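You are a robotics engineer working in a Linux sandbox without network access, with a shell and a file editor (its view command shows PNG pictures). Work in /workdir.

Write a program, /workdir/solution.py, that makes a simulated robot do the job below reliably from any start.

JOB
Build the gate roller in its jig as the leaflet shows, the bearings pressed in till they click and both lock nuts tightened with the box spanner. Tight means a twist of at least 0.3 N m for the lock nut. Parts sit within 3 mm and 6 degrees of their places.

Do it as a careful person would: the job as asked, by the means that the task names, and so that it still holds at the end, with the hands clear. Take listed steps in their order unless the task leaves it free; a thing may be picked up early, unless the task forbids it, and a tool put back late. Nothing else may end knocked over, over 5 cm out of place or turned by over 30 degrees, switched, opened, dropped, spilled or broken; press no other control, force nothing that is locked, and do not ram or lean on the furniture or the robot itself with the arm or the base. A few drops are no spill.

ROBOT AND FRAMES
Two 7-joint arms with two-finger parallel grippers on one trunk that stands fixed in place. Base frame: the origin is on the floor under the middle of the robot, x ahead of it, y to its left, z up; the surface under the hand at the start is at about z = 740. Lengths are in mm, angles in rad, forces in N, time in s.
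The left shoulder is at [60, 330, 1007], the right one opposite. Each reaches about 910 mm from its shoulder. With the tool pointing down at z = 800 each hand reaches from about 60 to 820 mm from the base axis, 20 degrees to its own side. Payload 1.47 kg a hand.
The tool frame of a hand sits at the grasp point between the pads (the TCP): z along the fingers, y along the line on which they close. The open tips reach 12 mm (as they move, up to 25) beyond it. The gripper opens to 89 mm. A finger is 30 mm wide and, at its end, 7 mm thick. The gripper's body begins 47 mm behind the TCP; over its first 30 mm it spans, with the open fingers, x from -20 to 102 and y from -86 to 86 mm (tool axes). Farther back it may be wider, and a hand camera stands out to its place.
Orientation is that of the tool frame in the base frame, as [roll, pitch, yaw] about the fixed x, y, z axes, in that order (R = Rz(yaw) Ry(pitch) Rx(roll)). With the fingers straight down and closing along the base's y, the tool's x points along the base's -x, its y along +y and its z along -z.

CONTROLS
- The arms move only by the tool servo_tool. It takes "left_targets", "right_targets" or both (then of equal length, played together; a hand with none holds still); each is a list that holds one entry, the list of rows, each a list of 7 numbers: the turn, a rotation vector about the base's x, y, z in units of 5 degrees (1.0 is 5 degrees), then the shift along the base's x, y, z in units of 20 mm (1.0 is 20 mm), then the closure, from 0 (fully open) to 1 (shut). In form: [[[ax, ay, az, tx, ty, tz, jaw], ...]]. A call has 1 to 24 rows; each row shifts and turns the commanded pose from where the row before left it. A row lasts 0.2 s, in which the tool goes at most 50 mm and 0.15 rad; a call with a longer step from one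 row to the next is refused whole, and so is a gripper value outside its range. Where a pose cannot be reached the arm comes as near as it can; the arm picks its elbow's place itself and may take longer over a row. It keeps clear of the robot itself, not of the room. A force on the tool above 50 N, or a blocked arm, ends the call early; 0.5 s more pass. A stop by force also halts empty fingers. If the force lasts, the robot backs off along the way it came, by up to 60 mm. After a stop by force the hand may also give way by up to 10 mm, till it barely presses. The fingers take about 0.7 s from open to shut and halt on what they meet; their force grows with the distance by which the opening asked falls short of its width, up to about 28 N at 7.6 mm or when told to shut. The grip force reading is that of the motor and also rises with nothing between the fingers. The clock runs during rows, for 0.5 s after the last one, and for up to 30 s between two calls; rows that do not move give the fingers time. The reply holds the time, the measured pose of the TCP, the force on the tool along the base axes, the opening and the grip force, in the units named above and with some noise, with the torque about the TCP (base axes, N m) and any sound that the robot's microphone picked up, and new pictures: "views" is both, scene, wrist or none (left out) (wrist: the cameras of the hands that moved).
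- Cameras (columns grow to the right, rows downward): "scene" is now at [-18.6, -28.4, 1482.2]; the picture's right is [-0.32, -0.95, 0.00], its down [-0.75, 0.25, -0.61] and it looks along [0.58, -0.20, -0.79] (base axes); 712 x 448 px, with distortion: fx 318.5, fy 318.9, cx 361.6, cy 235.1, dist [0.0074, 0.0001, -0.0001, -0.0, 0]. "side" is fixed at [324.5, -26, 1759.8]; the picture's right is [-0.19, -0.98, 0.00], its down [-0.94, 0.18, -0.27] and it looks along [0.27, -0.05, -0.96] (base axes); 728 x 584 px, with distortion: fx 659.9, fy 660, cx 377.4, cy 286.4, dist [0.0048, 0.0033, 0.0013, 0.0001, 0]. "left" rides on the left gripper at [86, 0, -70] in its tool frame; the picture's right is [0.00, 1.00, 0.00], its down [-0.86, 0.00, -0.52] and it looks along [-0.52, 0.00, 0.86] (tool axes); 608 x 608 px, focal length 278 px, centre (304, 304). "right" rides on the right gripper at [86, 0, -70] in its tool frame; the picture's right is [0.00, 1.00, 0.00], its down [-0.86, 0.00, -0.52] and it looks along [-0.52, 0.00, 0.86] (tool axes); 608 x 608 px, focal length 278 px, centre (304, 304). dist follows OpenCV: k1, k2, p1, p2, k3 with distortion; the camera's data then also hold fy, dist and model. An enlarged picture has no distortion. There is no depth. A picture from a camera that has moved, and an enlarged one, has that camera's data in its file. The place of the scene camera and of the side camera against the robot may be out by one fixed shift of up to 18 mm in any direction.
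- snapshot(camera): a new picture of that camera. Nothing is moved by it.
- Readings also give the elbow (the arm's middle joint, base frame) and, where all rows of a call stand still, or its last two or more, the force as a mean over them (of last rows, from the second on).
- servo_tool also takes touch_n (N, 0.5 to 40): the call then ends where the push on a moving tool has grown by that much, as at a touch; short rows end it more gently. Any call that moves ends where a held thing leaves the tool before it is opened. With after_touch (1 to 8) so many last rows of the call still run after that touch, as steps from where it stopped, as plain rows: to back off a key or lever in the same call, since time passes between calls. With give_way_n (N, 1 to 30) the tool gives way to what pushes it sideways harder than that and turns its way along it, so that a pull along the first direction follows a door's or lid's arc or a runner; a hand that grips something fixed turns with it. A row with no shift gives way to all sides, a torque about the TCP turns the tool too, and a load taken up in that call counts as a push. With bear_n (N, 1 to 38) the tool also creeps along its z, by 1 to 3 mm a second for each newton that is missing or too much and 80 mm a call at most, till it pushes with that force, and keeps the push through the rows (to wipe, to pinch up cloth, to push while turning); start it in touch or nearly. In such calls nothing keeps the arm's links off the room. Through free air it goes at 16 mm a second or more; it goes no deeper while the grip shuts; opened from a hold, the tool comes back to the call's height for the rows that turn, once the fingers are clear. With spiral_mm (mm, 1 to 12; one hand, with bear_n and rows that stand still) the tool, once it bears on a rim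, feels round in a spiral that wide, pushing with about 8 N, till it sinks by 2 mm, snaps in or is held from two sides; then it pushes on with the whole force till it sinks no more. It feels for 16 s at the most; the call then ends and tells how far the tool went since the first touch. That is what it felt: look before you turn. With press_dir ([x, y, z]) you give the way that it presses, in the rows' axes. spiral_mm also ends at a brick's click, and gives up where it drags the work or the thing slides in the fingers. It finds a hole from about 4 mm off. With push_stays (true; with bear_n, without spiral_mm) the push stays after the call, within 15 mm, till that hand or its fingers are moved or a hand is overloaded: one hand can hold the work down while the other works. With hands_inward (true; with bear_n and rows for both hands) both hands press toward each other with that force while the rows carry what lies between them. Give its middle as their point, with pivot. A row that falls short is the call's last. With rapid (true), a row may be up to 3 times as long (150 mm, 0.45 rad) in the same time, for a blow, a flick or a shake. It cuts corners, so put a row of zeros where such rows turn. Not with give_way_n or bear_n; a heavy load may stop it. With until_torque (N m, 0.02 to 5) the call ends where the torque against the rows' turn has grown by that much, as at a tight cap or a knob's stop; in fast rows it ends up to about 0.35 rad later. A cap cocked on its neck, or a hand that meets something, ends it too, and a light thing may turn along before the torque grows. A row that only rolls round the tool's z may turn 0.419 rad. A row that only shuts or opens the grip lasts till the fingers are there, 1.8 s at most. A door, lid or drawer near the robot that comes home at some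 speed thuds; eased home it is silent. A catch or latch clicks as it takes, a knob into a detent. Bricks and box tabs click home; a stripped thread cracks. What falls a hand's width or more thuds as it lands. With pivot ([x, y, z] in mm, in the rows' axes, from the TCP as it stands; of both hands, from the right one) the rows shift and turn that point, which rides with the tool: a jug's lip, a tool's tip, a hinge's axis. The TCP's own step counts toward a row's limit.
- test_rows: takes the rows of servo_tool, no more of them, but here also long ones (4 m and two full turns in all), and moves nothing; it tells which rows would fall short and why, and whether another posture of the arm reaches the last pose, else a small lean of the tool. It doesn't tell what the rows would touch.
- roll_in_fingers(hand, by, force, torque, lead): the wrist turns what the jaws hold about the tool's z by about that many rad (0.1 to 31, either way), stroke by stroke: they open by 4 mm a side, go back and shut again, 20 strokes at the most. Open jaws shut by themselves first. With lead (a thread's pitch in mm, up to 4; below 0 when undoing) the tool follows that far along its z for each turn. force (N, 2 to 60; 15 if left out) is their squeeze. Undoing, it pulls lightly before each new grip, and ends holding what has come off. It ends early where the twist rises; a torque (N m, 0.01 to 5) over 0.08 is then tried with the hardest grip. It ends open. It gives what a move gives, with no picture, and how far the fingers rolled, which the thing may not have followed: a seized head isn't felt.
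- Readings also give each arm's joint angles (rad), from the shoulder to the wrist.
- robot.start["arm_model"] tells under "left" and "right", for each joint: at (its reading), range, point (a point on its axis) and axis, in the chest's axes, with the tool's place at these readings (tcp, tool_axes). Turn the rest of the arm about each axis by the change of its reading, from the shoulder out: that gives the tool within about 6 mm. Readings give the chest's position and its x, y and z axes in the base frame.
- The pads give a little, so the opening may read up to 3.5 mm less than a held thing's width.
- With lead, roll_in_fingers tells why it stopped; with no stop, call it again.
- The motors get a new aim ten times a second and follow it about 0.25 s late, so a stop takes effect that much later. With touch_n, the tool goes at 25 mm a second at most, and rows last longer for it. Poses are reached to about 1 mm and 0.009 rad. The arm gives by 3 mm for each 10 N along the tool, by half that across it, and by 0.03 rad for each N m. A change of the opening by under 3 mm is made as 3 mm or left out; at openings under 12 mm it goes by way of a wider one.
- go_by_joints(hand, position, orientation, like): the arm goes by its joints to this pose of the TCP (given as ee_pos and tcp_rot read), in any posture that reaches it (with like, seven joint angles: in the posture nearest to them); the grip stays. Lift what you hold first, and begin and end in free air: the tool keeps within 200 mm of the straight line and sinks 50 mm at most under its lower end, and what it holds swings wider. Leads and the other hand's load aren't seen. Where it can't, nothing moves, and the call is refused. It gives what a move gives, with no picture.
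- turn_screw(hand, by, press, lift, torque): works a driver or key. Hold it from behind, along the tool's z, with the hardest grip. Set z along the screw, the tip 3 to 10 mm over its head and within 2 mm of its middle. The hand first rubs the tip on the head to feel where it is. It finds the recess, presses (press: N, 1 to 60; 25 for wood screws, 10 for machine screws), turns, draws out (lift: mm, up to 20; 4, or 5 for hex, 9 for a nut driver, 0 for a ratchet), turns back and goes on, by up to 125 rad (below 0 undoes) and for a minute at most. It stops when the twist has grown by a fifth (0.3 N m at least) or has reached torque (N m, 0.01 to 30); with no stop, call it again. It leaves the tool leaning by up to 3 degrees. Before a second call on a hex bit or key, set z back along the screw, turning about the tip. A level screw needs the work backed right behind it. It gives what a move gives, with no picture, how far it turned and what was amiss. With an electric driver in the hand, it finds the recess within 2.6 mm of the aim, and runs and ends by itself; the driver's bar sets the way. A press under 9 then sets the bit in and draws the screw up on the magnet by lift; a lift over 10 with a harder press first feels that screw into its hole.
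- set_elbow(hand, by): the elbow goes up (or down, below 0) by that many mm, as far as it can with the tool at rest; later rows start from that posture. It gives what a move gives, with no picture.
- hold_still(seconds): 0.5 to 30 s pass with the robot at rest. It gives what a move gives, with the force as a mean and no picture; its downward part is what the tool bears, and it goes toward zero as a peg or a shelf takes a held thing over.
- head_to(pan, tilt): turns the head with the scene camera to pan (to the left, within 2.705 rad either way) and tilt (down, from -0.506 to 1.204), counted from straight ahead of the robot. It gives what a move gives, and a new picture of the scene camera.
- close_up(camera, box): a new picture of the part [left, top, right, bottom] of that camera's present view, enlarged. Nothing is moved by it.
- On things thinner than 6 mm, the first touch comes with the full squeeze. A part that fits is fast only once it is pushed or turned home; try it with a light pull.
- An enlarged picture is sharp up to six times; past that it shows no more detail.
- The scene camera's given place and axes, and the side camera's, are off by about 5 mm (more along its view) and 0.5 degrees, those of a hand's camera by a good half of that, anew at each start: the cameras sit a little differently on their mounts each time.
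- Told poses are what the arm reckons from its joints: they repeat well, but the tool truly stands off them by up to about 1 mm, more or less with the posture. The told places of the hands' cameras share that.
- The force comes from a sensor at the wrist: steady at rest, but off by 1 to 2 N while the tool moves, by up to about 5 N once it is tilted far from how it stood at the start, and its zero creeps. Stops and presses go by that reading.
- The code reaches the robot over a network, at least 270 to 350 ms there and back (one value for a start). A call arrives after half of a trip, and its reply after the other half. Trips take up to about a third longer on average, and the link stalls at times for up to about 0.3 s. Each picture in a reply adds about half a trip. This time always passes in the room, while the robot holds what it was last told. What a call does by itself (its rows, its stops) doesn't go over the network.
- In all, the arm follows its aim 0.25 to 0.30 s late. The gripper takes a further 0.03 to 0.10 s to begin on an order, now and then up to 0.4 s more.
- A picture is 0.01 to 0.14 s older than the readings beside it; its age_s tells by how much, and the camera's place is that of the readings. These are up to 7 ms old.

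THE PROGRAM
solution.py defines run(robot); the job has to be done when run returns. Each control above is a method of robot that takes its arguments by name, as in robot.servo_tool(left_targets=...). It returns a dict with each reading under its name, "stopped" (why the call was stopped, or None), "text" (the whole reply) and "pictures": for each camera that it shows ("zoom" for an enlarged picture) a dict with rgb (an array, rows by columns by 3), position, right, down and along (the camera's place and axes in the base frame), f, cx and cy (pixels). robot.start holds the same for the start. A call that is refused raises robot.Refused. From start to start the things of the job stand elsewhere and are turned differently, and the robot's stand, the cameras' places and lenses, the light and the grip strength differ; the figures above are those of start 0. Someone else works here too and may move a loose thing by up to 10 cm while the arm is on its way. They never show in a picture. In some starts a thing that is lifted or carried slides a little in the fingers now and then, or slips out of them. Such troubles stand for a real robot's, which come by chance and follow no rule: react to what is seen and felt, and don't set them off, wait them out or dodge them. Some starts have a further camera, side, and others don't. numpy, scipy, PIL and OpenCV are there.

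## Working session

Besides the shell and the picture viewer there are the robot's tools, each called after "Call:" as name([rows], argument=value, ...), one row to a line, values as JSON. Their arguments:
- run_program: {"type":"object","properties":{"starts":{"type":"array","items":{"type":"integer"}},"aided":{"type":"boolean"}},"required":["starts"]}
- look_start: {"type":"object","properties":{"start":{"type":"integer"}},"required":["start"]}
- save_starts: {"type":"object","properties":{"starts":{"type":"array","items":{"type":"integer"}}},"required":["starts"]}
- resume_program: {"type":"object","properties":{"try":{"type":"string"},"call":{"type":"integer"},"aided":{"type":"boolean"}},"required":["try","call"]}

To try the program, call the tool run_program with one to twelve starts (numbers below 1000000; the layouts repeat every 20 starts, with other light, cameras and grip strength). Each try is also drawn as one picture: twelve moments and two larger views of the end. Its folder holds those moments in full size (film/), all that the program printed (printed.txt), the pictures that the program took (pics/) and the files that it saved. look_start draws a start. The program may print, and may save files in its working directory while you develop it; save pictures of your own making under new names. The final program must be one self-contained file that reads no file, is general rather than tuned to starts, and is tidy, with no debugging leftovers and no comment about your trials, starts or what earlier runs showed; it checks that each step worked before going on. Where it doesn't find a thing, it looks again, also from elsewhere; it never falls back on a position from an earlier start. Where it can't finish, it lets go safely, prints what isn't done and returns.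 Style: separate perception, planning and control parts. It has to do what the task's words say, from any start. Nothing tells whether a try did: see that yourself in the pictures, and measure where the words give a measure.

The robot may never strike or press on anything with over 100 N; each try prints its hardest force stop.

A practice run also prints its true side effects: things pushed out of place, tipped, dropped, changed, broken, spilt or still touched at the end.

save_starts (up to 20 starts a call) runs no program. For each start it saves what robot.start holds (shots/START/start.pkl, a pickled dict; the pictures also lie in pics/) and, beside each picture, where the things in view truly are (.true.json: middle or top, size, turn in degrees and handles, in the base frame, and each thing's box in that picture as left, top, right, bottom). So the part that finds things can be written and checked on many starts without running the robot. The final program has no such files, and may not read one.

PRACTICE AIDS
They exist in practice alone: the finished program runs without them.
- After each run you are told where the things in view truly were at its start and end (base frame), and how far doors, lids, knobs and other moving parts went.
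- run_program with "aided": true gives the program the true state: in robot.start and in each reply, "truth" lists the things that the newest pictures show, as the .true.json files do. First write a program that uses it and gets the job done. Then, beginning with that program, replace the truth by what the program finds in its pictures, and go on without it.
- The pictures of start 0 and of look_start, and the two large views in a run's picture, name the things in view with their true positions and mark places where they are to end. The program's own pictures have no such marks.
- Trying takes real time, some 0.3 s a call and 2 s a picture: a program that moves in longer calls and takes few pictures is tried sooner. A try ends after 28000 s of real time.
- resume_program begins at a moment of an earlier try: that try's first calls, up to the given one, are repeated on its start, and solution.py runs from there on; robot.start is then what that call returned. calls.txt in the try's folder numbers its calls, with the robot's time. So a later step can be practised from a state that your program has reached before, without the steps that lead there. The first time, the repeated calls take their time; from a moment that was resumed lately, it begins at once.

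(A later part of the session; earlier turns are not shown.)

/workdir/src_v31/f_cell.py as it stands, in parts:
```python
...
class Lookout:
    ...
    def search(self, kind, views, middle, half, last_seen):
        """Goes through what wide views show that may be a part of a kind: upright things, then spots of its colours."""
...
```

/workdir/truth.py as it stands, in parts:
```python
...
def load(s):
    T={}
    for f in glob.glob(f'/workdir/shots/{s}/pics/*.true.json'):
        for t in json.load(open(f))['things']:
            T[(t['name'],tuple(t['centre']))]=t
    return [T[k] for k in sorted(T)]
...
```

```bash
cd /workdir && grep -E "twist|DONE tighten|nut " runs/032_start254/log.txt | cut -c1-200 | tail -50
```

```text
[c434 v95] inspect <lock nut [595.13  44.07 820.48] y30.7 t1.0 s0.80> <lock nut [595.2   44.49 815.74] y30.2 t1.4 s0.78>
[c440 v97] inspect <lock nut [ 722.4 -252.   764. ] y0.0 t0.0 s0.78> <lock nut [ 721.38 -251.32  769.96] y-0.2 t0.5 s0.75>
[c463 v102] inspect <lock nut [595.16 -45.93 821.77] y-150.4 t0.9 s1.00> <lock nut [595.81 -46.47 820.49] y30.3 t0.3 s0.88>
[c476 v104] inspect <lock nut [595.81 -46.47 820.49] y30.3 t0.3 s0.88> <lock nut [596.18 -46.59 816.27] y30.6 t0.2 s0.87>
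[c492 v108] nut <lock nut [595.09  44.22 817.39] y30.5 t0.3 s0.94>
[c505 v109] twist 0.02 <[595.1  44.6 916.5] y-178.3 t0.5> 17.6 [-1.  -0.9 -0.5]
[c506 v109] twist 0.03 <[595.   44.5 916.4] y179.4 t0.5> 17.6 [-1.1 -1.2 -0.2]
[c507 v109] twist 0.04 <[595.   44.7 916.4] y177.3 t0.6> 17.6 [-0.9 -0.3 -0.3]
[c512 v110] nut <lock nut [595.06  44.12 816.31] y32.0 t0.3 s0.95>
[c526 v111] twist 0.04 <[594.3  43.8 915.8] y-177.1 t0.3> 17.6 [-0.4  0.4  0.1]
[c527 v111] twist 0.05 <[594.3  43.9 915.8] y-179.5 t0.3> 17.6 [-0.5  0.4  0.1]
[c528 v111] twist 0.06 <[594.3  43.5 915.8] y178.4 t0.1> 17.6 [-0.1  1.5  0.1]
[c533 v112] nut <lock nut [594.79  44.32 815.47] y33.3 t0.6 s0.95>
[c540 v113] twist 0.9 <[595.2  44.2 915.9] y-8.9 t0.2> 18.0 [-1.1 -0.4 -0.1]
[c543 v113] DONE tighten the first lock nut
[c546 v114] nut <lock nut [593.48 -45.35 818.49] y30.1 t1.1 s0.85>
[c556 v115] twist 0.04 <[593.3 -46.  916.1] y177.2 t0.2> 17.6 [-0.4  0.5 -0.1]
[c557 v115] twist 0.04 <[593.3 -45.9 916. ] y174.8 t0.2> 17.6 [-0.5  0.2 -0.1]
[c558 v115] twist 0.05 <[593.3 -45.8 916. ] y172.7 t0.3> 17.6 [-0.5  0.3  0.2]
[c563 v116] nut <lock nut [593.5  -45.23 817.86] y27.8 t1.3 s0.88>
[c576 v117] twist 0.04 <[593.7 -44.8 916.2] y174.8 t0.9> 17.6 [-0.5 -0.7  0.3]
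[c577 v117] twist 0.05 <[593.6 -45.  916.2] y172.4 t0.8> 17.6 [-0.5 -0.2 -0.3]
[c578 v117] twist 0.05 <[593.6 -45.  916.2] y170.2 t0.8> 17.6 [-0.5 -0.2  0. ]
[c583 v118] nut <lock nut [593.58 -45.27 814.85] y25.4 t0.6 s0.86>
[c591 v119] twist 0.15 <[593.4 -45.5 916.1] y-26.6 t0.5> 17.6 [-0.3 -0.3 -0.6]
[c592 v119] twist 0.14 <[593.4 -45.6 916.1] y-29.0 t0.5> 17.6 [-0.1 -0.3  0. ]
[c593 v119] twist 0.13 <[593.4 -45.6 916. ] y-31.2 t0.6> 17.6 [ 0.  -0.3 -0.3]
[c594 v119] twist 0.13 <[593.4 -45.7 916. ] y-33.8 t0.6> 17.6 [ 0.1 -0.6 -2.4]
[c595 v119] twist 0.18 <[593.5 -45.7 915.9] y-35.9 t0.6> 17.6 [ 0.  -0.4 -2.8]
[c596 v119] twist 0.15 <[593.5 -45.8 916. ] y-38.1 t0.7> 17.6 [-0.1 -0.4 -2.7]
[c597 v119] twist 0.21 <[593.5 -45.5 916. ] y-40.5 t0.5> 17.6 [-0.1  0.2 -3.2]
[c598 v119] twist 0.2 <[593.5 -45.7 916. ] y-42.5 t0.6> 17.6 [-0.3 -0.4 -3. ]
[c599 v119] twist 0.26 <[593.6 -45.8 916. ] y-45.0 t0.7> 17.6 [-0.2 -0.7 -0.6]
[c600 v119] twist 0.29 <[593.5 -45.6 916. ] y-47.5 t0.5> 17.6 [ 0.  -1.5 -2.6]
[c601 v119] twist 0.31 <[593.5 -45.7 916. ] y-49.7 t0.4> 17.6 [-0.5 -1.3 -3.1]
[c602 v119] twist 0.36 <[593.5 -45.8 916. ] y-51.7 t0.5> 17.6 [-0.1 -1.1 -3. ]
[c603 v119] twist 0.36 <[593.5 -45.7 916. ] y-54.1 t0.4> 17.6 [ 0.1 -0.7 -3. ]
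[c604 v119] twist 0.36 <[593.6 -45.8 915.9] y-56.6 t0.4> 17.6 [ 0.4 -1.  -3.2]
[c605 v119] twist 0.38 <[593.6 -45.9 915.9] y-58.7 t0.5> 17.6 [-0.3 -1.1 -3.2]
[c606 v119] twist 0.4 <[593.6 -45.7 915.9] y-60.8 t0.4> 17.6 [-0.3 -1.3 -3. ]
[c607 v119] twist 0.46 <[593.6 -45.7 915.9] y-63.4 t0.4> 17.6 [-0.3 -2.5 -3.4]
[c608 v119] twist 0.45 <[593.6 -45.8 915.9] y-65.2 t0.4> 17.6 [-0.4 -1.7 -3.1]
[c609 v119] twist 0.46 <[593.6 -45.6 915.9] y-67.8 t0.3> 17.6 [-0.7 -2.4 -3.4]
[c610 v119] twist 0.48 <[593.6 -45.7 915.9] y-69.9 t0.4> 17.6 [-0.6 -1.6 -3.2]
[c611 v119] twist 0.51 <[593.6 -45.9 915.9] y-72.4 t0.4> 17.6 [-0.5 -1.3 -3.1]
[c613 v119] DONE tighten the second lock nut
[c617 v120] nut <lock nut [594.82  44.31 815.16] y27.4 t0.8 s0.95>
[c632 v122] nut <lock nut [593.7 -45.5 814.7] y22.7 t0.4 s0.89>
[c664 v129] check <lock nut [595.05  43.99 813.82] y27.4 t0.2 s0.92> [0.62 0.42 1.1 ]
[c669 v131] check <lock nut [595.43 -46.49 812.76] y21.9 t0.6 s0.88> [1.11 0.83 0.04]
```

```bash
cd /workdir && ls runs/032_start260; cat runs/032_start260/printed.txt; cat runs/032_start265/printed.txt;  cat runs/032_start258/printed.txt; cat runs/032_start259/printed.txt; cat runs/032_start262/printed.txt
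```

```text
calls.txt
film
film.png
fits.pkl
joints.txt
log.txt
pics
printed.txt
solution.py
state_0.pkl
state_1.pkl
state_10.pkl
state_11.pkl
state_12.pkl
state_13.pkl
state_14.pkl
state_15.pkl
state_16.pkl
state_2.pkl
state_3.pkl
state_4.pkl
state_5.pkl
state_6.pkl
state_7.pkl
state_8.pkl
state_9.pkl
views.pkl
Setback: the left arm was stopped: stopped in row 7 (left hand): the held thing left the tool; the commanded pose is now the measured one
Setback: the left arm was stopped: stopped in row 10 (left hand): the held thing left the tool; the commanded pose is now the measured one
The gate roller is built and both lock nuts are tight.
Setback: the right arm was stopped: stopped in row 13 (right hand): the held thing left the tool; the commanded pose is now the measured one
Setback: the brass spacer is no longer where it was
Setback: the left arm was stopped: stopped in row 5 (left hand): the held thing left the tool; the commanded pose is now the measured one
Setback: the right arm was stopped: stopped in row 18 (right hand): the held thing left the tool; the commanded pose is now the measured one
The gate roller is built and both lock nuts are tight.
Setback: the spanner does not go over the nut
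Setback: the left arm was stopped: stopped in row 19 (left hand): the held thing left the tool; the commanded pose is now the measured one
Setback: the left arm was stopped: stopped in row 1 (left hand): the held thing left the tool; the commanded pose is now the measured one
The gate roller is built and both lock nuts are tight.
Setback: the left arm was stopped: stopped in row 9 (left hand): the held thing left the tool; the commanded pose is now the measured one
Setback: the left arm was stopped: stopped in row 12 (left hand): the held thing left the tool; the commanded pose is now the measured one
Setback: the spanner does not go over the nut
Setback: the left arm was stopped: stopped in row 21 (left hand): the held thing left the tool; the commanded pose is now the measured one
The gate roller is built and both lock nuts are tight.
Setback: the ball bearing has slipped
Setback: the left hand has met something
Setback: the right arm was stopped: stopped in row 6 (right hand): the held thing left the tool; the commanded pose is now the measured one
The gate roller is built and both lock nuts are tight.
```

```bash
cd /workdir && for d in runs/031_* runs/032_*; do echo "$d: $(grep -E "twist|DONE tighten|\] nut " $d/log.txt | python3 -c "
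import sys,re
out=[];tw=[]
for l in sys.stdin:
    if '] nut ' in l:
        m=re.search(r' y(-?[\d.]+)',l); 
        if tw: out.append('(%s..%s)'%(tw[0],tw[-1]) if len(tw)>3 or float(tw[-1].split('@')[0])>0.1 else '~'); tw=[]
        out.append('N%.0f'%(float(m.group(1))%60) if m else 'N?')
    elif 'twist' in l:
        m=re.search(r'twist (\S+) .* y(-?[\d.]+)',l); tw.append('%s@%.0f'%(m.group(1),float(m.group(2))))
    else:
        if tw: out.append('(%s..%s)'%(tw[0],tw[-1])); tw=[]
        out.append('|')
print(' '.join(out))
")"; done; grep -n roll_in runs/032_start254/calls.txt | cut -c1-300
```

```text
runs/031_start231: N41 ~ N35 ~ N36 (0.03@-62..0.96@-83) | N37 ~ N26 (0.15@111..0.51@61) |
runs/031_start241: N35 ~ N40 ~ N41 (0.92@6..0.92@6) | N30 ~ N36 ~ N33 (0.13@-151..0.51@171) |
runs/031_start242: N35 ~ N48 ~ N44 (0.83@5..0.83@5) | N29 ~ N38 ~ N39 (0.11@-6..0.52@-52) |
runs/031_start243: N41 ~ N34 ~ N36 (0.8@-84..0.8@-84) | N40 ~ N25 ~ N27 (0.12@-13..0.11@-25) N10 ~ N10 N10 (0.0@152..0.56@120) |
runs/031_start244: N31 ~ N33 ~ N34 (0.86@-23..0.86@-23) | N44 ~ N26 (0.11@39..0.53@-6) |
runs/031_start246: N40 ~ N41 ~ N29 (0.8@112..0.8@112) | N30 ~ N35 ~ N33 (0.16@-20..0.52@-58) |
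runs/031_start247: N41 ~ N30 ~ N27 (0.92@-68..0.92@-68) | N26 ~ N24 (0.13@-74..0.5@-119) |
runs/031_start248: N41 ~ N34 ~ N35 (0.96@-83..0.96@-83) | N32 ~ N29 (0.1@113..0.11@109) N24 (-0.02@164..0.5@121) |
runs/031_start249: N13 (0.13@-176..0.41@168) N24 (0.79@96..0.79@96) | N30 ~ N26 ~ N28 (0.01@-30..0.53@-69) |
runs/031_start251: N40 ~ N34 ~ N36 (0.95@-84..0.95@-84) | N32 ~ N29 ~ N27 (0.17@42..0.51@5) |
runs/031_start252: N35 ~ N41 ~ N38 (0.85@6..0.85@6) | N40 ~ N33 ~ N31 (0.2@-97..0.52@-131) |
runs/031_start253: N50 ~ N31 ~ N32 ~ N28 (0.91@96..0.91@96) | N26 ~ N23 ~ N24 (0.11@25..0.11@20) N54 (0.0@134..0.52@96) |
runs/032_start254: N30 ~ N32 ~ N33 (0.9@-9..0.9@-9) | N30 ~ N28 ~ N25 (0.15@-27..0.51@-72) | N27 N23
runs/032_start255: N36 ~ N49 ~ N46 (0.79@-8..0.79@-8) | N53 ~ N38 (0.15@-14..0.5@-50) | N28 N45
runs/032_start256: N26 ~ N36 ~ N38 (0.9@6..0.9@6) | N31 ~ N28 ~ N29 (0.15@-29..0.51@-68) | N42 N27
runs/032_start257: N35 ~ N40 ~ N41 ~ N46 (0.89@126..0.89@126) | N17 ~ N34 (0.2@-93..0.51@-126) | N42 N29
runs/032_start258: N60 ~ N40 (0.21@42..0.5@22) | N30 ~ N36 ~ N32 (0.16@-13..0.5@-54) | N57 N56 N42
runs/032_start259: N35 (0.82@-128..0.82@-128) | N30 ~ N36 ~ N34 N33 (0.0@29..0.54@-14) | N28 N21
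runs/032_start260: N39 ~ N37 ~ N33 | N29 ~ N27 ~ N29 (0.2@28..0.52@-6) | N27 N29
runs/032_start261: N34 ~ N43 ~ N40 (0.81@5..0.81@5) | N23 ~ N32 (0.13@46..0.5@5) | N41 N40
runs/032_start262: N35 ~ N49 ~ N46 (0.51@-6..0.51@-6) | N25 ~ N38 (0.14@37..0.11@30) N5 (0.02@86..0.53@48) | N29 N24
runs/032_start263: N60 ~ N37 (0.03@120..0.5@118) | N5 ~ N27 (0.11@95..0.53@48) | N33 N23
runs/032_start264: N31 ~ N32 ~ N34 (0.77@-8..0.77@-8) | N30 ~ N27 ~ N28 (0.16@-16..0.55@-52) | N28 N44
runs/032_start265: N35 ~ N44 ~ N41 (0.81@6..0.81@6) | N1 ~ N34 (0.12@39..0.53@-4) | N42 N31
414:414 951.8 s roll_in_fingers
428:428 1038.0 s roll_in_fingers
455:455 1109.3 s roll_in_fingers
470:470 1195.8 s roll_in_fingers
```

```bash
cd /workdir && cat src/e_control.py src/f_cell.py; cat dev/log.py
```

```text
# =============================================================================
# Control
# =============================================================================

PARKED = {side: Pose([430, sign * 420, 1000], tool_axes(0)) for side, sign in SIGNS.items()}
ELBOW_UP = [0, -0.3, 0, 2.2, 0, 1.2, 0]


class Trouble(Exception):
    """A step did not work."""


class GivenUp(Exception):
    """A step is not worth another attempt."""


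class Arm:
    """One arm with its gripper and camera; load is the thing that it holds by its grip, posed in the tool frame."""

    def __init__(self, robot, side, sounds):
        self.robot, self.side, self.sounds = robot, side, sounds
        self.reading = robot.start
        self.jaw = 0.0
        self.optics = Optics()
        self.grip = self.load = None

    # ----- readings

    def _read(self, name):
        return np.array(self.reading[f"{self.side}_{name}"], float)

    @property
    def pose(self):
        return Pose(self._read("ee_pos"), Rotation.from_euler("xyz", self._read("tcp_rot")).as_matrix())

    @property
    def wrist(self):
        """The wrist's turn, counted on past half a turn where the last joint has gone that far."""
        joint = SIGNS[self.side] * self._read("joint angles")[6]
        return joint + wrap(wrist_turn(self.side, self.pose) - joint)

    @property
    def opening(self):
        return float(self._read("width"))

    @property
    def force(self):
        return self._read("wrist_force")

    @property
    def torque(self):
        return self._read("wrist_torque")

    @property
    def held(self):
        return Thing(self.load.kind, self.pose * self.load.pose)

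    @property
    def is_parked(self):
        return self.pose.is_near(PARKED[self.side], 30, 0.3)

    @property
    def is_contorted(self):
        """Whether the elbow or the wrist has wandered from the posture that the planning counts on."""
        joints = self._read("joint angles")
        return abs(joints[2]) > 0.9 or abs(joints[4]) > 2.0

    def is_shut_on(self, width):
        return -4.0 < self.opening - width < 2.0

    # ----- pictures

    def view(self):
        return View(self.robot.snapshot(camera=self.side)["pictures"][self.side], self.optics, self.opening)

    def close_up(self, points, margin):
        """An enlarged picture of some points and of a margin, in mm, round them."""
        camera = self.pose * HAND_CAMERA * self.optics.mount
        local = camera.inverse()(np.atleast_2d(points))
        local = (local[:, None] + margin * np.vstack([np.eye(3), -np.eye(3)])).reshape(-1, 3)
        pixels = local[:, :2] / np.maximum(local[:, 2:], 1.0) * HAND_FOCAL + HAND_SIZE / 2
        low, high = pixels.min(axis=0), pixels.max(axis=0)
        half = int(np.clip(max(high - low) / 2, 46, HAND_SIZE / 2 - 1))
        u, v = np.clip((low + high) / 2, half, HAND_SIZE - half).astype(int).tolist()
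        reply = self.robot.close_up(camera=self.side, box=[u - half, v - half, u + half, v + half])
        return View(reply["pictures"]["zoom"], self.optics, self.opening)

    # ----- moves

    def call(self, control, **arguments):
        self.reading = getattr(self.robot, control)(**arguments)
        if self.reading.get("heard"):
            self.sounds.append(str(self.reading["heard"]))
        return self.reading["stopped"]

    def unfold(self):
        """Goes by the joints to the parking place, into the posture from which all other moves start."""
        self.call("go_by_joints", hand=self.side, position=PARKED[self.side].p.tolist(), orientation=[np.pi, 0, 0], like=ELBOW_UP)

    def lift_elbow(self):
        self.call("set_elbow", hand=self.side, by=300)

    def send(self, steps, **options):
        """Plays (turn, shift) steps; gives why they were stopped, or None."""
        rows = [[*map(float, np.degrees(spin) / 5), *map(float, np.asarray(shift) / 20), self.jaw] for spin, shift in steps]
        for first in range(0, len(rows), 24):
            stopped = self.call("servo_tool", **{f"{self.side}_targets": [rows[first:first + 24]]}, **options)
            if stopped:
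                return stopped
        return None

    def rest(self, rows=1, **options):
        return self.send([(np.zeros(3), np.zeros(3))] * rows, **options)

    def steps(self, legs):
        """Steps from where the tool is along straight legs, each a pose and the longest step toward it."""
        poses = [self.pose]
        for goal, pace in legs:
            poses += between(poses[-1], goal, pace)
        return [(turn_between(here.R, there.R), there.p - here.p) for here, there in zip(poses, poses[1:])]

    def move(self, *poses, pace=40.0):
        """Goes through poses in free air and checks that the last is reached."""
        unloaded = self.force
        for _ in range(3):
            stopped = self.send(self.steps((pose, pace) for pose in poses))
            if stopped:
                raise Trouble(f"the {self.side} arm was stopped: {stopped}")
            poses = poses[-1:]
            if self.pose.is_near(poses[0], 3.0, 0.03):
                return
            if np.linalg.norm(self.force - unloaded) > 8:
                raise Trouble(f"the {self.side} hand has met something")
        raise Trouble(f"the {self.side} arm does not reach {np.round(poses[0].p)}")

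    def feel(self, *legs, touch):
        """Goes along legs till the tool touches something; tells whether it did."""
        return self.send(self.steps(legs), touch_n=touch) is not None

    def nudge(self, shift=(0, 0, 0), spin=0.0, rows=1, **options):
        """Shifts the arm's aim and turns it about the vertical, whether or not the tool can follow."""
        return self.send([(UP * spin / rows, np.divide(shift, rows))] * rows + [(np.zeros(3), np.zeros(3))], **options)

    def settle(self, pose, within=0.35):
        """Works off the last error. Tiny steps do not move the arm, so each goes by way of a hop."""
        for _ in range(4):
            if self.pose.is_near(pose, 1.5, 0.007) and flat_distance(self.pose.p, pose.p) <= within:
                return
            self.move(pose.raised(3), pose, pose, pace=6.0)

    def open_to(self, opening):
        """Sets the fingers. They do not follow a small change, so that goes by way of a wider opening."""
        if opening > 0 and 0.8 < abs(opening - self.opening) < 3.5:
            self.open_to(opening + 8)
        self.jaw = float(np.clip(1 - opening / FULL_OPENING, 0, 1))
        return self.rest()


# The left hand's survey of the bench as x, y, z, yaw and lean; the right hand's is its mirror image.
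SURVEY = ((470, 420, 950, 0, 0), (690, 400, 950, 0, 0.45), (690, 110, 950, 0, 0.45), (600, 230, 930, 0, 0),
          (500, 120, 930, -2.3, 0), (500, 120, 930, -0.2, 0), (500, 120, 930, 1.8, 0))
# Each further survey looks from a little elsewhere.
SURVEY_SHIFTS = ((0, 0, 0), (-45, 50, 0), (-30, -55, 25))
# Where the camera stands for a closer look: how far back toward the shoulder, and how far to the side.
ONE_SIDE, TWO_SIDES = ((0, 0),), ((0, -50), (0, 50))
THREE_SIDES, FOUR_SIDES = ((0, -65), (-75, 0), (0, 65)), ((0, -90), (60, 0), (0, 90), (-90, 0))


class Cell:
    """Both arms and the scene; one arm works at a time."""

    def __init__(self, robot):
        self.sounds = []
        self.arms = {side: Arm(robot, side, self.sounds) for side in SIGNS}
        self.scene = Scene()

    def unfold(self):
        for side in ("right", "left"):
            self.arms[side].unfold()

    def has_heard_click(self):
        return any("snap" in sound or "click" in sound for sound in self.sounds)

    def holder(self):
        return next((arm for arm in self.arms.values() if arm.load is not None), None)

    def travel(self, arm, goal):
        if arm.is_contorted:
            arm.lift_elbow()
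        way = route(self.scene, arm.side, arm.pose, arm.wrist, goal, arm.opening, arm.load)
        arm.move(*way, *between(way[-1], goal, 12.0))

    def park(self, arm):
        if not arm.is_parked:
            self.travel(arm, PARKED[arm.side])
        if arm.is_contorted:
            arm.unfold()

    def use(self, side):
        """An arm in good posture, with the other one parked out of its way."""
        for arm in self.arms.values():
            if arm.side != side or arm.is_contorted:
                self.park(arm)
        return self.arms.get(side)


class Lookout:
    """Carries the cameras to where they can see, and keeps the scene up to date."""

    def __init__(self, cell):
        self.cell, self.scene = cell, cell.scene
        self.shifts = {side: itertools.cycle(SURVEY_SHIFTS) for side in SIGNS}

    @property
    def leaflet(self):
        return self.scene.fixtures.get(LEAFLET)

    def sweep(self, side):
        arm, shift, views = self.cell.use(side), next(self.shifts[side]), []
        for x, y, z, yaw, lean in SURVEY:
            self.cell.travel(arm, Pose([x, y * SIGNS[side], z], tool_axes(yaw * SIGNS[side], lean)).shifted(shift))
            views.append(arm.view())
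        return views

    def survey(self):
        """Calibrates the hand cameras and finds all that is on the bench; gives the jig."""
        views = []
        for side, arm in self.cell.arms.items():
            own = self.sweep(side)
            arm.optics.wood = wood_colour(own)
            arm.optics.mount, mismatch = calibrate_mount(own)
            say(side, HAND_CAMERA.R @ arm.optics.mount.p, mismatch)
            if mismatch > 1.0:
                raise Trouble(f"the pictures of the {side} camera do not fit together")
            views += own
        fixtures = self.scene.fixtures = find_fixtures(views)
        for kind in (JIG, SPANNER_STAND):
            if kind not in fixtures:
                raise Trouble(f"no {kind.name} is to be found")
        self.scene.loose = find_parts(views, list(fixtures.values()), self.leaflet)
        for t in self.scene.things(): say(t)
        close_ups = self.look_at(fixtures[JIG].pose.p, 215, JIG.radius, TWO_SIDES)
        fixtures[JIG] = fit_board(JIG, close_ups or views, fixtures[JIG].pose)
        say(fixtures[JIG])
        return fixtures[JIG]

    def look_at(self, point, height, radius, offsets):
        """Close-ups of a point, each from some way back and to the side."""
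        arm, views = self.cell.use(nearest_side(point)), []
        for offset in offsets:
            pose = look_pose(self.scene, arm.side, point, height, radius, offset)
            if pose is not None:
                self.cell.travel(arm, pose)
                views.append(arm.close_up(point, radius))
        return views

    def look_from_above(self, guess):
        kinds, near = (PLATE, COVER) if guess.kind in (PLATE, COVER) else (guess.kind,), guess.pose.p
        views = self.look_at(near, 200 if PLATE in kinds else 165, min(guess.kind.radius, 75) + 16,
                             TWO_SIDES if guess.kind in (PLATE, COVER, NUT, SPANNER) else ONE_SIDE)
        return max(filter(None, (measure(kind, views, near, self.leaflet) for kind in kinds)), key=lambda t: t.score, default=None)

    def look_all_round(self, kind, near):
        views = self.look_at(near, 160 + kind.extent, search_range(kind) + kind.extent + 4, THREE_SIDES)
        return search_pose(kind, views, near) if len(views) > 1 else None

    def admit(self, thing):
        """Enters a freshly measured thing into the scene, unless it is a part that is built in already."""
        if thing is None or any(other.kind is thing.kind and other.pose.is_near(thing.pose, 7, np.pi) for other in self.scene.built):
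            return None
        self.scene.loose = [thing, *(other for other in self.scene.loose
                                     if other.kind is not thing.kind or flat_distance(other.pose.p, thing.pose.p) > 10)]
        return thing

    def inspect(self, guess):
        """Takes a close look at a loose thing. What it shows takes the guess's place in the scene."""
        if guess not in self.scene.loose:
            return None
        is_plate = guess.kind in (PLATE, COVER)
        thing = self.look_from_above(guess) if guess.is_upright or is_plate else guess
        if thing is not None and not is_plate and (thing.score < GOOD_SCORE or not thing.is_upright):
            thing = self.look_all_round(thing.kind, thing.pose(thing.kind.middle))
        say('inspect', guess, thing)
        self.scene.loose.remove(guess)
        return self.admit(thing)

    def search(self, kind, views, middle, half, last_seen):
        """Goes through what wide views show that may be a part of a kind: upright things, then spots of its colours."""
        known = self.scene.things()
        new = find_parts(views, known, self.leaflet, middle, half)
        say('new', new)
        self.scene.loose += new
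        for thing in map(self.inspect, [guess for guess in new if guess.kind.marks is kind.marks]):
            if thing is not None and thing.kind is kind:
                return thing
        likely = [guess for guess in new if guess.score > 0.75 and guess in self.scene.loose]
        spots = [spot for spot in find_spots(kind, views, self.scene.fixtures, middle, half) if not accounts_for(known, kind, spot)]
        spots.sort(key=lambda spot: (accounts_for(likely, kind, spot), flat_distance(spot, last_seen)))
        say('spots', spots)
        for spot in spots[:len(views)]:
            thing = self.admit(self.look_all_round(kind, spot))
            if thing is not None:
                self.scene.loose = [other for other in self.scene.loose if other not in new or thing.distance(other.pose.p) > 15]
                return thing
        return None

    def search_round(self, kind, last_seen):
        views = self.look_at(np.array([*last_seen[:2], BENCH_Z]), 260, 200, FOUR_SIDES)
        return self.search(kind, views, last_seen[:2], (190, 190), last_seen)

    def search_everywhere(self, kind, last_seen):
        views = [view for side in SIGNS for view in self.sweep(side)]
        self.scene.loose = []
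        return self.search(kind, views, BENCH_MIDDLE, BENCH_HALF, last_seen)

    def locate(self, kind):
        """A loose part of a kind, freshly measured: where it was, else round about there, else anywhere."""
        last_seen = self.scene.fixtures[JIG].pose.p
        for guess in sorted((thing for thing in self.scene.loose if thing.kind.marks is kind.marks), key=lambda t: t.kind is not kind):
            last_seen = guess.pose.p
            thing = self.inspect(guess) or self.search_round(kind, last_seen)
            if thing is None:
                break
            if thing.kind is kind:
                return thing
        thing = self.search_everywhere(kind, last_seen)
        if thing is None:
            raise Trouble(f"no {kind.name} is to be found")
        return thing


import pickle, time
np.set_printoptions(precision=2,suppress=True,linewidth=200)
LOG=[]; TAG=['']; NC=[0]; VERB=[False]
_vinit=View.__init__
def _vi(self,picture,mount,opening):
    _vinit(self,picture,mount,opening)
    d={k:v for k,v in picture.items() if k!='rgb'}
    d['jpg']=cv2.imencode('.jpg',self.rgb[...,::-1],[cv2.IMWRITE_JPEG_QUALITY,97,cv2.IMWRITE_JPEG_SAMPLING_FACTOR,cv2.IMWRITE_JPEG_SAMPLING_FACTOR_444])[1]
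    d['mount']=(mount.mount.p,mount.mount.R); d['wood']=mount.wood; d['oid']=id(mount); d['tag']=TAG[0]; d['opening']=opening; self.n=len(LOG); LOG.append(1); NC[0]+=1
    with open('views.pkl','ab') as f: pickle.dump(d,f)
View.__init__=_vi
Thing.__repr__=lambda t:f"<{t.kind.name} {t.pose.p} y{np.degrees(t.pose.yaw):.1f} t{np.degrees(np.arccos(np.clip(t.pose.R[2,2],-1,1))):.1f} s{t.score:.2f}>"
Pose.__repr__=lambda t:f"<{t.p} y{np.degrees(t.yaw):.1f} t{np.degrees(t.tilt):.1f}>"
Grip.__repr__=lambda g:f"<grip {g.side} w{g.handle.width} {g.tool} lean {g.lean} c{g.cost:.2f} goal {g.goal}>"
LF=open('log.txt','a'); JF=open('joints.txt','a')
def say(*a): print(f'[c{NC[0]} v{len(LOG)-1}]',*[round(x,2) if isinstance(x,float) else x for x in a],flush=True,file=LF)
_call=Arm.call
def _c(self,control,**k):
    r=_call(self,control,**k); NC[0]+=1
    print(NC[0],self.side[0],control[:5],self._read('joint angles'),self.pose,self._read('elbow'),file=JF,flush=True)
    known=('stops so far','time','stopped','text','pictures','truth')
    extra={a:b for a,b in self.reading.items() if a not in known and not a.startswith(('left_','right_','chest','head','left joints','right joints','stopped'))}
    if r or extra or VERB[0]: say('  >',control,{a:b for a,b in k.items() if 'targets' not in a},r and r.split('; the commanded')[0],extra or '',self.pose,self.force,self.torque,self.opening)
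    return r
Arm.call=_c
_fe=fit_edges
def fit_edges(views,edges,pose,doubt,cue=None,starts=80):
    f=_fe(views,edges,pose,doubt,cue,starts); return f
def _logged(name):
    fn=globals()[name]
    def plain(x):
        if isinstance(x,View): return ('V',x.n)
        if isinstance(x,Thing): return ('T',x.kind.name,x.pose.p,x.pose.R,x.score)
        if isinstance(x,Fit): return ('T',PLATE.name,x.pose.p,x.pose.R,x.score())
        if isinstance(x,Pose): return ('P',x.p,x.R)
        if isinstance(x,Kind): return ('K',x.name)
        if isinstance(x,list): return [plain(y) for y in x]
        return x
    def w(*a,**k):
        r=fn(*a,**k)
        with open('fits.pkl','ab') as f: pickle.dump((name,plain(list(a)),{x:plain(y) for x,y in k.items()},plain(r)),f)
        return r
    globals()[name]=w
for _n in ('measure','follow','realign','search_pose'): _logged(_n)
KINDS={k.name:k for k in (SPACER,BEARING,WHEEL,NUT,BLOCK,COVER,PLATE,SPANNER,JIG,RACK,NUT_STAND,LEAFLET,SPANNER_STAND)}
def save_state(F,name):
    F.arms['left'].rest(); T=lambda t:t and (t.kind.name,t.pose.p,t.pose.R,t.score)
    pickle.dump(dict(f=[T(t) for t in F.scene.fixtures.values()],l=[T(t) for t in F.scene.loose],b=[T(t) for t in F.scene.built],nc=NC[0],
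        a={s:(a.optics.mount.p,a.optics.mount.R,a.optics.wood,a.jaw,T(a.load)) for s,a in F.arms.items()}),open(f'state_{name}.pkl','wb'))
    say('STATE',name)
def load_state(F,path):
    d=pickle.load(open(path,'rb')); T=lambda t:t and Thing(KINDS[t[0]],Pose(t[1],t[2]),t[3])
    F.scene.fixtures={KINDS[t[0]]:T(t) for t in d['f']}; F.scene.loose=[T(t) for t in d['l']]; F.scene.built=[T(t) for t in d['b']]; NC[0]=d['nc']
    for s,(p,R,w,j,l) in d['a'].items(): a=F.arms[s]; a.optics.mount=Pose(p,R); a.optics.wood=w; a.jaw=j; a.load=T(l)
```

```bash
cd /workdir && cat src/g_hands.py; cat runs/032_start254/printed.txt runs/032_start256/printed.txt runs/032_start261/printed.txt; grep -n STATE runs/032_start254/log.txt runs/032_start256/log.txt runs/032_start261/log.txt | grep -E "STATE (4|7)$"; sed -n 484,492p runs/032_start254/calls.txt; ls shots | head -3; python3 -c "
import json,glob
f=glob.glob('shots/*/pics/*scene.true.json')[0]
d=json.load(open(f)); print(str(d)[:1500])"
```

```text
MOUTH_DEPTH = 5.0


class Handler:
    """Takes things, carries them and slides them into seats."""

    def __init__(self, cell):
        self.cell, self.scene = cell, cell.scene

    def grasp(self, thing, grip):
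        """Shuts a hand on a thing. The hold counts as failed until the thing is in the fingers."""
        arm, name = self.cell.use(grip.side), thing.kind.name
        self.scene.failed_holds.append(thing.pose * grip.tool)
        arm.open_to(grip.opening)
        self.cell.travel(arm, backed_off(thing.pose * grip.tool, APPROACH))
        seen = realign(thing, arm.close_up(thing.pose(part_points(thing.kind)), 8))
        say('hover', seen.score, seen.pose.p - thing.pose.p)
        if seen.score < 0.3:
            raise Trouble(f"the {name} is no longer where it was")
        thing.pose = seen.pose
        taking = thing.pose * grip.tool
        arm.settle(backed_off(taking, APPROACH), within=0.6)
        arm.feel((backed_off(taking, 12), 3.0), (taking, 1.5), (taking, 1.5), touch=5)
        say('down', arm.pose.p - taking.p)
        if not arm.pose.is_near(taking, 2.5, 0.03):
            raise Trouble(f"something is in the way at the {name}")
        arm.open_to(0)
        say('shut', arm.opening, arm.force)
        if not arm.is_shut_on(grip.handle.width):
            arm.open_to(grip.opening)
            raise Trouble(f"the fingers missed the {name}")
        arm.grip, arm.load = grip, Thing(thing.kind, arm.pose.inverse() * thing.pose)
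        self.scene.loose.remove(thing)
        self.scene.failed_holds.pop()
        return arm

    def pick(self, thing, grip):
        arm = self.grasp(thing, grip)
        was_stopped = arm.feel((arm.pose.raised(clear_height(self.scene, thing)), 4.0), touch=11)
        if not arm.is_shut_on(grip.handle.width):
            raise Trouble(f"the {thing.kind.name} has slipped")
        if was_stopped:
            self.scene.failed_holds.append(thing.pose * grip.tool)
            arm.feel((thing.pose * grip.tool, 2.0), touch=14)
            self.let_go(arm, 0.0)
            raise Trouble(f"the {thing.kind.name} did not come along")
        return arm

    def see_load(self, arm):
        """Measures how the load sits in the fingers."""
        held = arm.held
        if not arm.is_shut_on(arm.grip.handle.width):
            raise Trouble(f"the {held.kind.name} has slipped")
        marks, margin = ([[45, 0, 0], [-45, 0, 0], [0, 0, -SPANNER.height]], 14) if held.kind is SPANNER else ([0, 0, 0], min(held.kind.radius, 75) + 10)
        view = arm.close_up(held.pose(marks), margin)
        seen = follow(held, [view], (1.0, 1.0, 0.6, 0.02, 0.02, 0.015), (3.0, 3.0, 3.0, 0.1, 0.1, 0.03))
        if held.kind is SPANNER:
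            seen = find_roll(seen, view)
        new = view.tool.inverse() * seen.pose
        say('in hand', seen.score, new.p, new.p - arm.load.pose.p, turn_between(arm.load.pose.R, new.R), arm.opening)
        if seen.score < LEAST_SCORE:
            raise Trouble(f"the {held.kind.name} does not sit in the fingers as it should")
        arm.load.pose = new
        if not new.is_near(arm.grip.tool.inverse(), np.inf, 0.25):
            raise Trouble(f"the {held.kind.name} has turned in the fingers")

    def take_aim(self, arm, seat, goal):
        """Measures the seat's anchor with the very camera, held the same way, that measures the load."""
        over = (goal * arm.load.pose.inverse()).raised(seat.depth - seat.short + AIMING_HEIGHT)
        marks = seat.anchor.pose(seat.edges.points[::4])
        self.cell.travel(arm, sight_pose(self.scene, arm.side, over, arm.opening, arm.load, marks))
        is_long = np.ptp(marks, axis=0).max() > 30
        fit = fit_edges([arm.close_up(marks, 9)], seat.edges, seat.anchor.pose, (1.3, 1.3, 0, 0, 0, 0.008 * is_long))
        say('aim', fit.score(), fit.pose.p - seat.anchor.pose.p)
        if fit.score() < 0.3:
            raise Trouble(f"the place for the {seat.kind.name} does not show")
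        goal, seat.anchor.pose = fit.pose * seat.anchor.pose.inverse() * goal, fit.pose
        return goal

    def slide_in(self, arm, seat, goal, beyond=2.0):
        """Brings the load down to its goal in a seat; gives how far short of it the load has stopped."""
        if seat.edges is not None:
            goal = self.take_aim(arm, seat, goal)
        depth = seat.depth - seat.short
        self.cell.travel(arm, (goal * arm.load.pose.inverse()).raised(depth + AIMING_HEIGHT))
        self.see_load(arm)
        home = goal * arm.load.pose.inverse()
        arm.move(home.raised(depth + 4), home.raised(depth + 4), pace=6.0)
        arm.settle(home.raised(depth + 4))
        return self.lower(arm, home, depth, beyond)

    def lower(self, arm, home, depth, beyond):
        """Feels the tool down to a pose, searching round if the load stops on the mouth, which lies at this depth above it."""
        def gap():
            return arm.pose.p[2] - home.p[2]

        for touch, spiral in ((6, 0), (9, 3), (9, 5), (12, 5)):
            arm.feel(*((home.raised(height), pace) for height, pace in ((depth - 4, 1.0), (3, 3.0), (-beyond, 1.0))
                       if -beyond <= height < gap()), touch=touch)
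            say('slide', arm.pose.p - home.p, depth, arm.force)
            if gap() < 1.6 or not arm.is_shut_on(arm.grip.handle.width):
                break
            if spiral and gap() > depth - MOUTH_DEPTH:
                arm.rest(3, bear_n=8, spiral_mm=spiral, press_dir=[0, 0, -1])
                say('spiral', arm.pose.p - home.p, arm.force)
                home = Pose([*arm.pose.p[:2], home.p[2]], home.R)
        return gap()

    def let_go(self, arm, rise, play=6.0):
        """Opens the fingers and draws them up; the load becomes a loose thing again."""
        thing = arm.held
        arm.open_to(arm.grip.handle.width + play)
        arm.grip = arm.load = None
        self.scene.loose.insert(0, thing)
        arm.move(drawn_in(arm.side, arm.pose.raised(rise)), pace=10.0)

    def put(self, arm, seat, goal):
        gap = self.slide_in(arm, seat, goal)
        if gap > max(2.5, seat.depth - seat.short - MOUTH_DEPTH):
            raise Trouble(f"the {seat.kind.name} does not go into its place")
        self.let_go(arm, max(seat.depth - seat.short, 10) + AIMING_HEIGHT - gap)

    def push_down(self, thing, grip):
        """Takes hold of a part that hangs on its way into a seat, and leads it on."""
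        arm, height = self.grasp(thing, grip), thing.pose.p[2] - grip.goal.p[2]
        gap = self.lower(arm, arm.pose.raised(-height), np.inf, 2.0)
        self.let_go(arm, height - gap + HOVER)

    def set_aside(self, arm):
        """Sets the load down on a bare part of the bench, as nearly upright as the hold allows."""
        home = bench_pose(self.scene, arm.side, arm.load, arm.opening)
        say('aside', home, arm.load)
        if home is None:
            raise Trouble(f"there is no room to set the {arm.load.kind.name} down")
        self.scene.failed_holds.append(home)
        self.cell.travel(arm, home.raised(20))
        arm.feel((home.raised(5), 3.0), (home.raised(-3), 1.0), touch=5)
        self.scene.failed_holds.pop()
        say('set', arm.pose.p - home.p)
        self.let_go(arm, 1.0, arm.grip.handle.play)
        arm.move(drawn_in(arm.side, arm.pose * Pose(-UP * 45)), pace=8.0)

    def shove(self, thing):
        """Pushes a thing that the fingers do not get round to where they may."""
        arm = self.cell.use(nearest_side(thing.pose.p))
        poses = shove_poses(self.scene, arm.side, thing)
        say('shove', poses)
        if poses is None:
            raise Trouble(f"there is no way to take the {thing.kind.name}")
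        arm.open_to(0)
        self.cell.travel(arm, poses[0].raised(APPROACH))
        arm.feel(*((pose, 3.0) for pose in poses), touch=8)
        arm.move(arm.pose.raised(APPROACH), pace=10.0)

    def recover(self):
        """After a step has failed: both hands end free and empty."""
        for arm in self.cell.arms.values():
            if not arm.is_parked:
                arm.feel((drawn_in(arm.side, backed_off(arm.pose, APPROACH)), 5.0), touch=14)
            if arm.load is not None and arm.opening < 3.0:
                lost, arm.grip, arm.load = arm.held, None, None
                lost.pose = Pose([*lost.pose.p[:2], self.scene.level_under(lost.pose.p) + lost.kind.height])
                self.scene.loose.insert(0, lost)
            if arm.load is not None:
                self.set_aside(arm)
Setback: the ball bearing is no longer where it was
The gate roller is built and both lock nuts are tight.
The gate roller is built and both lock nuts are tight.
The gate roller is built and both lock nuts are tight.
runs/032_start254/log.txt:184:[c341 v76] STATE 7
runs/032_start254/log.txt:248:[c477 v104] STATE 4
runs/032_start256/log.txt:163:[c316 v69] STATE 7
runs/032_start256/log.txt:222:[c451 v100] STATE 4
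runs/032_start261/log.txt:166:[c314 v69] STATE 7
runs/032_start261/log.txt:228:[c457 v99] STATE 4
484 1223.3 s servo_tool
485 1223.6 s close_up
486 1225.3 s servo_tool
487 1226.8 s servo_tool
488 1230.8 s servo_tool
489 1232.2 s servo_tool
490 1234.5 s servo_tool
491 1240.8 s servo_tool
492 1241.1 s close_up
0
1
10
{'time_s': 0.0, 'things': [{'name': 'axle plate', 'centre': [545.0, -21.0, 766.0], 'size': [150.0, 58.0, 55.0], 'yaw': 89.0, 'tilt': 9, 'foot_top_z': [734.0, 798.0], 'box': [303, 250, 353, 272]}, {'name': 'stem block', 'centre': [557.0, 193.0, 754.0], 'size': [24.0, 81.0, 28.0], 'yaw': -164.0, 'tilt': 0, 'foot_top_z': [740.0, 767.0], 'box': [243, 257, 271, 274]}, {'name': 'cover plate', 'centre': [743.0, 242.0, 766.0], 'size': [150.0, 58.0, 5.0], 'yaw': -92.0, 'tilt': 0, 'foot_top_z': [764.0, 769.0], 'box': [218, 221, 265, 233]}, {'name': 'grooved wheel', 'centre': [790.0, 1.0, 749.0], 'size': [56.0, 56.0, 18.0], 'yaw': -65.0, 'tilt': 0, 'foot_top_z': [740.0, 758.0], 'box': [306, 202, 321, 215]}, {'name': 'brass spacer', 'centre': [633.0, -317.0, 744.0], 'size': [22.0, 22.0, 9.0], 'yaw': -155.0, 'tilt': 0, 'foot_top_z': [740.0, 749.0], 'box': [407, 224, 413, 230]}, {'name': 'brass spacer', 'centre': [456.0, -58.0, 744.0], 'size': [22.0, 22.0, 9.0], 'yaw': -86.0, 'tilt': 0, 'foot_top_z': [740.0, 749.0], 'box': [340, 279, 348, 287]}, {'name': 'grooved wheel', 'centre': [875.0, -276.0, 749.0], 'size': [56.0, 56.0, 18.0], 'yaw': -173.0, 'tilt': 0, 'foot_top_z': [740.0, 758.0], 'box': [374, 178, 389, 190]}, {'name': 'brass spacer', 'centre': [489.0, -87.0, 744.0], 'size': [22.0, 22.0, 9.0], 'yaw': -145.0, 'tilt': 0, 'foot_top_z': [740.0, 749.0], 'box': [348, 269, 355, 276]}, {'name': 'brass spacer', 'centre': [704.0, -250.0, 744.0], 'size': [22.0, 22.0, 9.0], 'yaw':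 -10.0, 'tilt':
```

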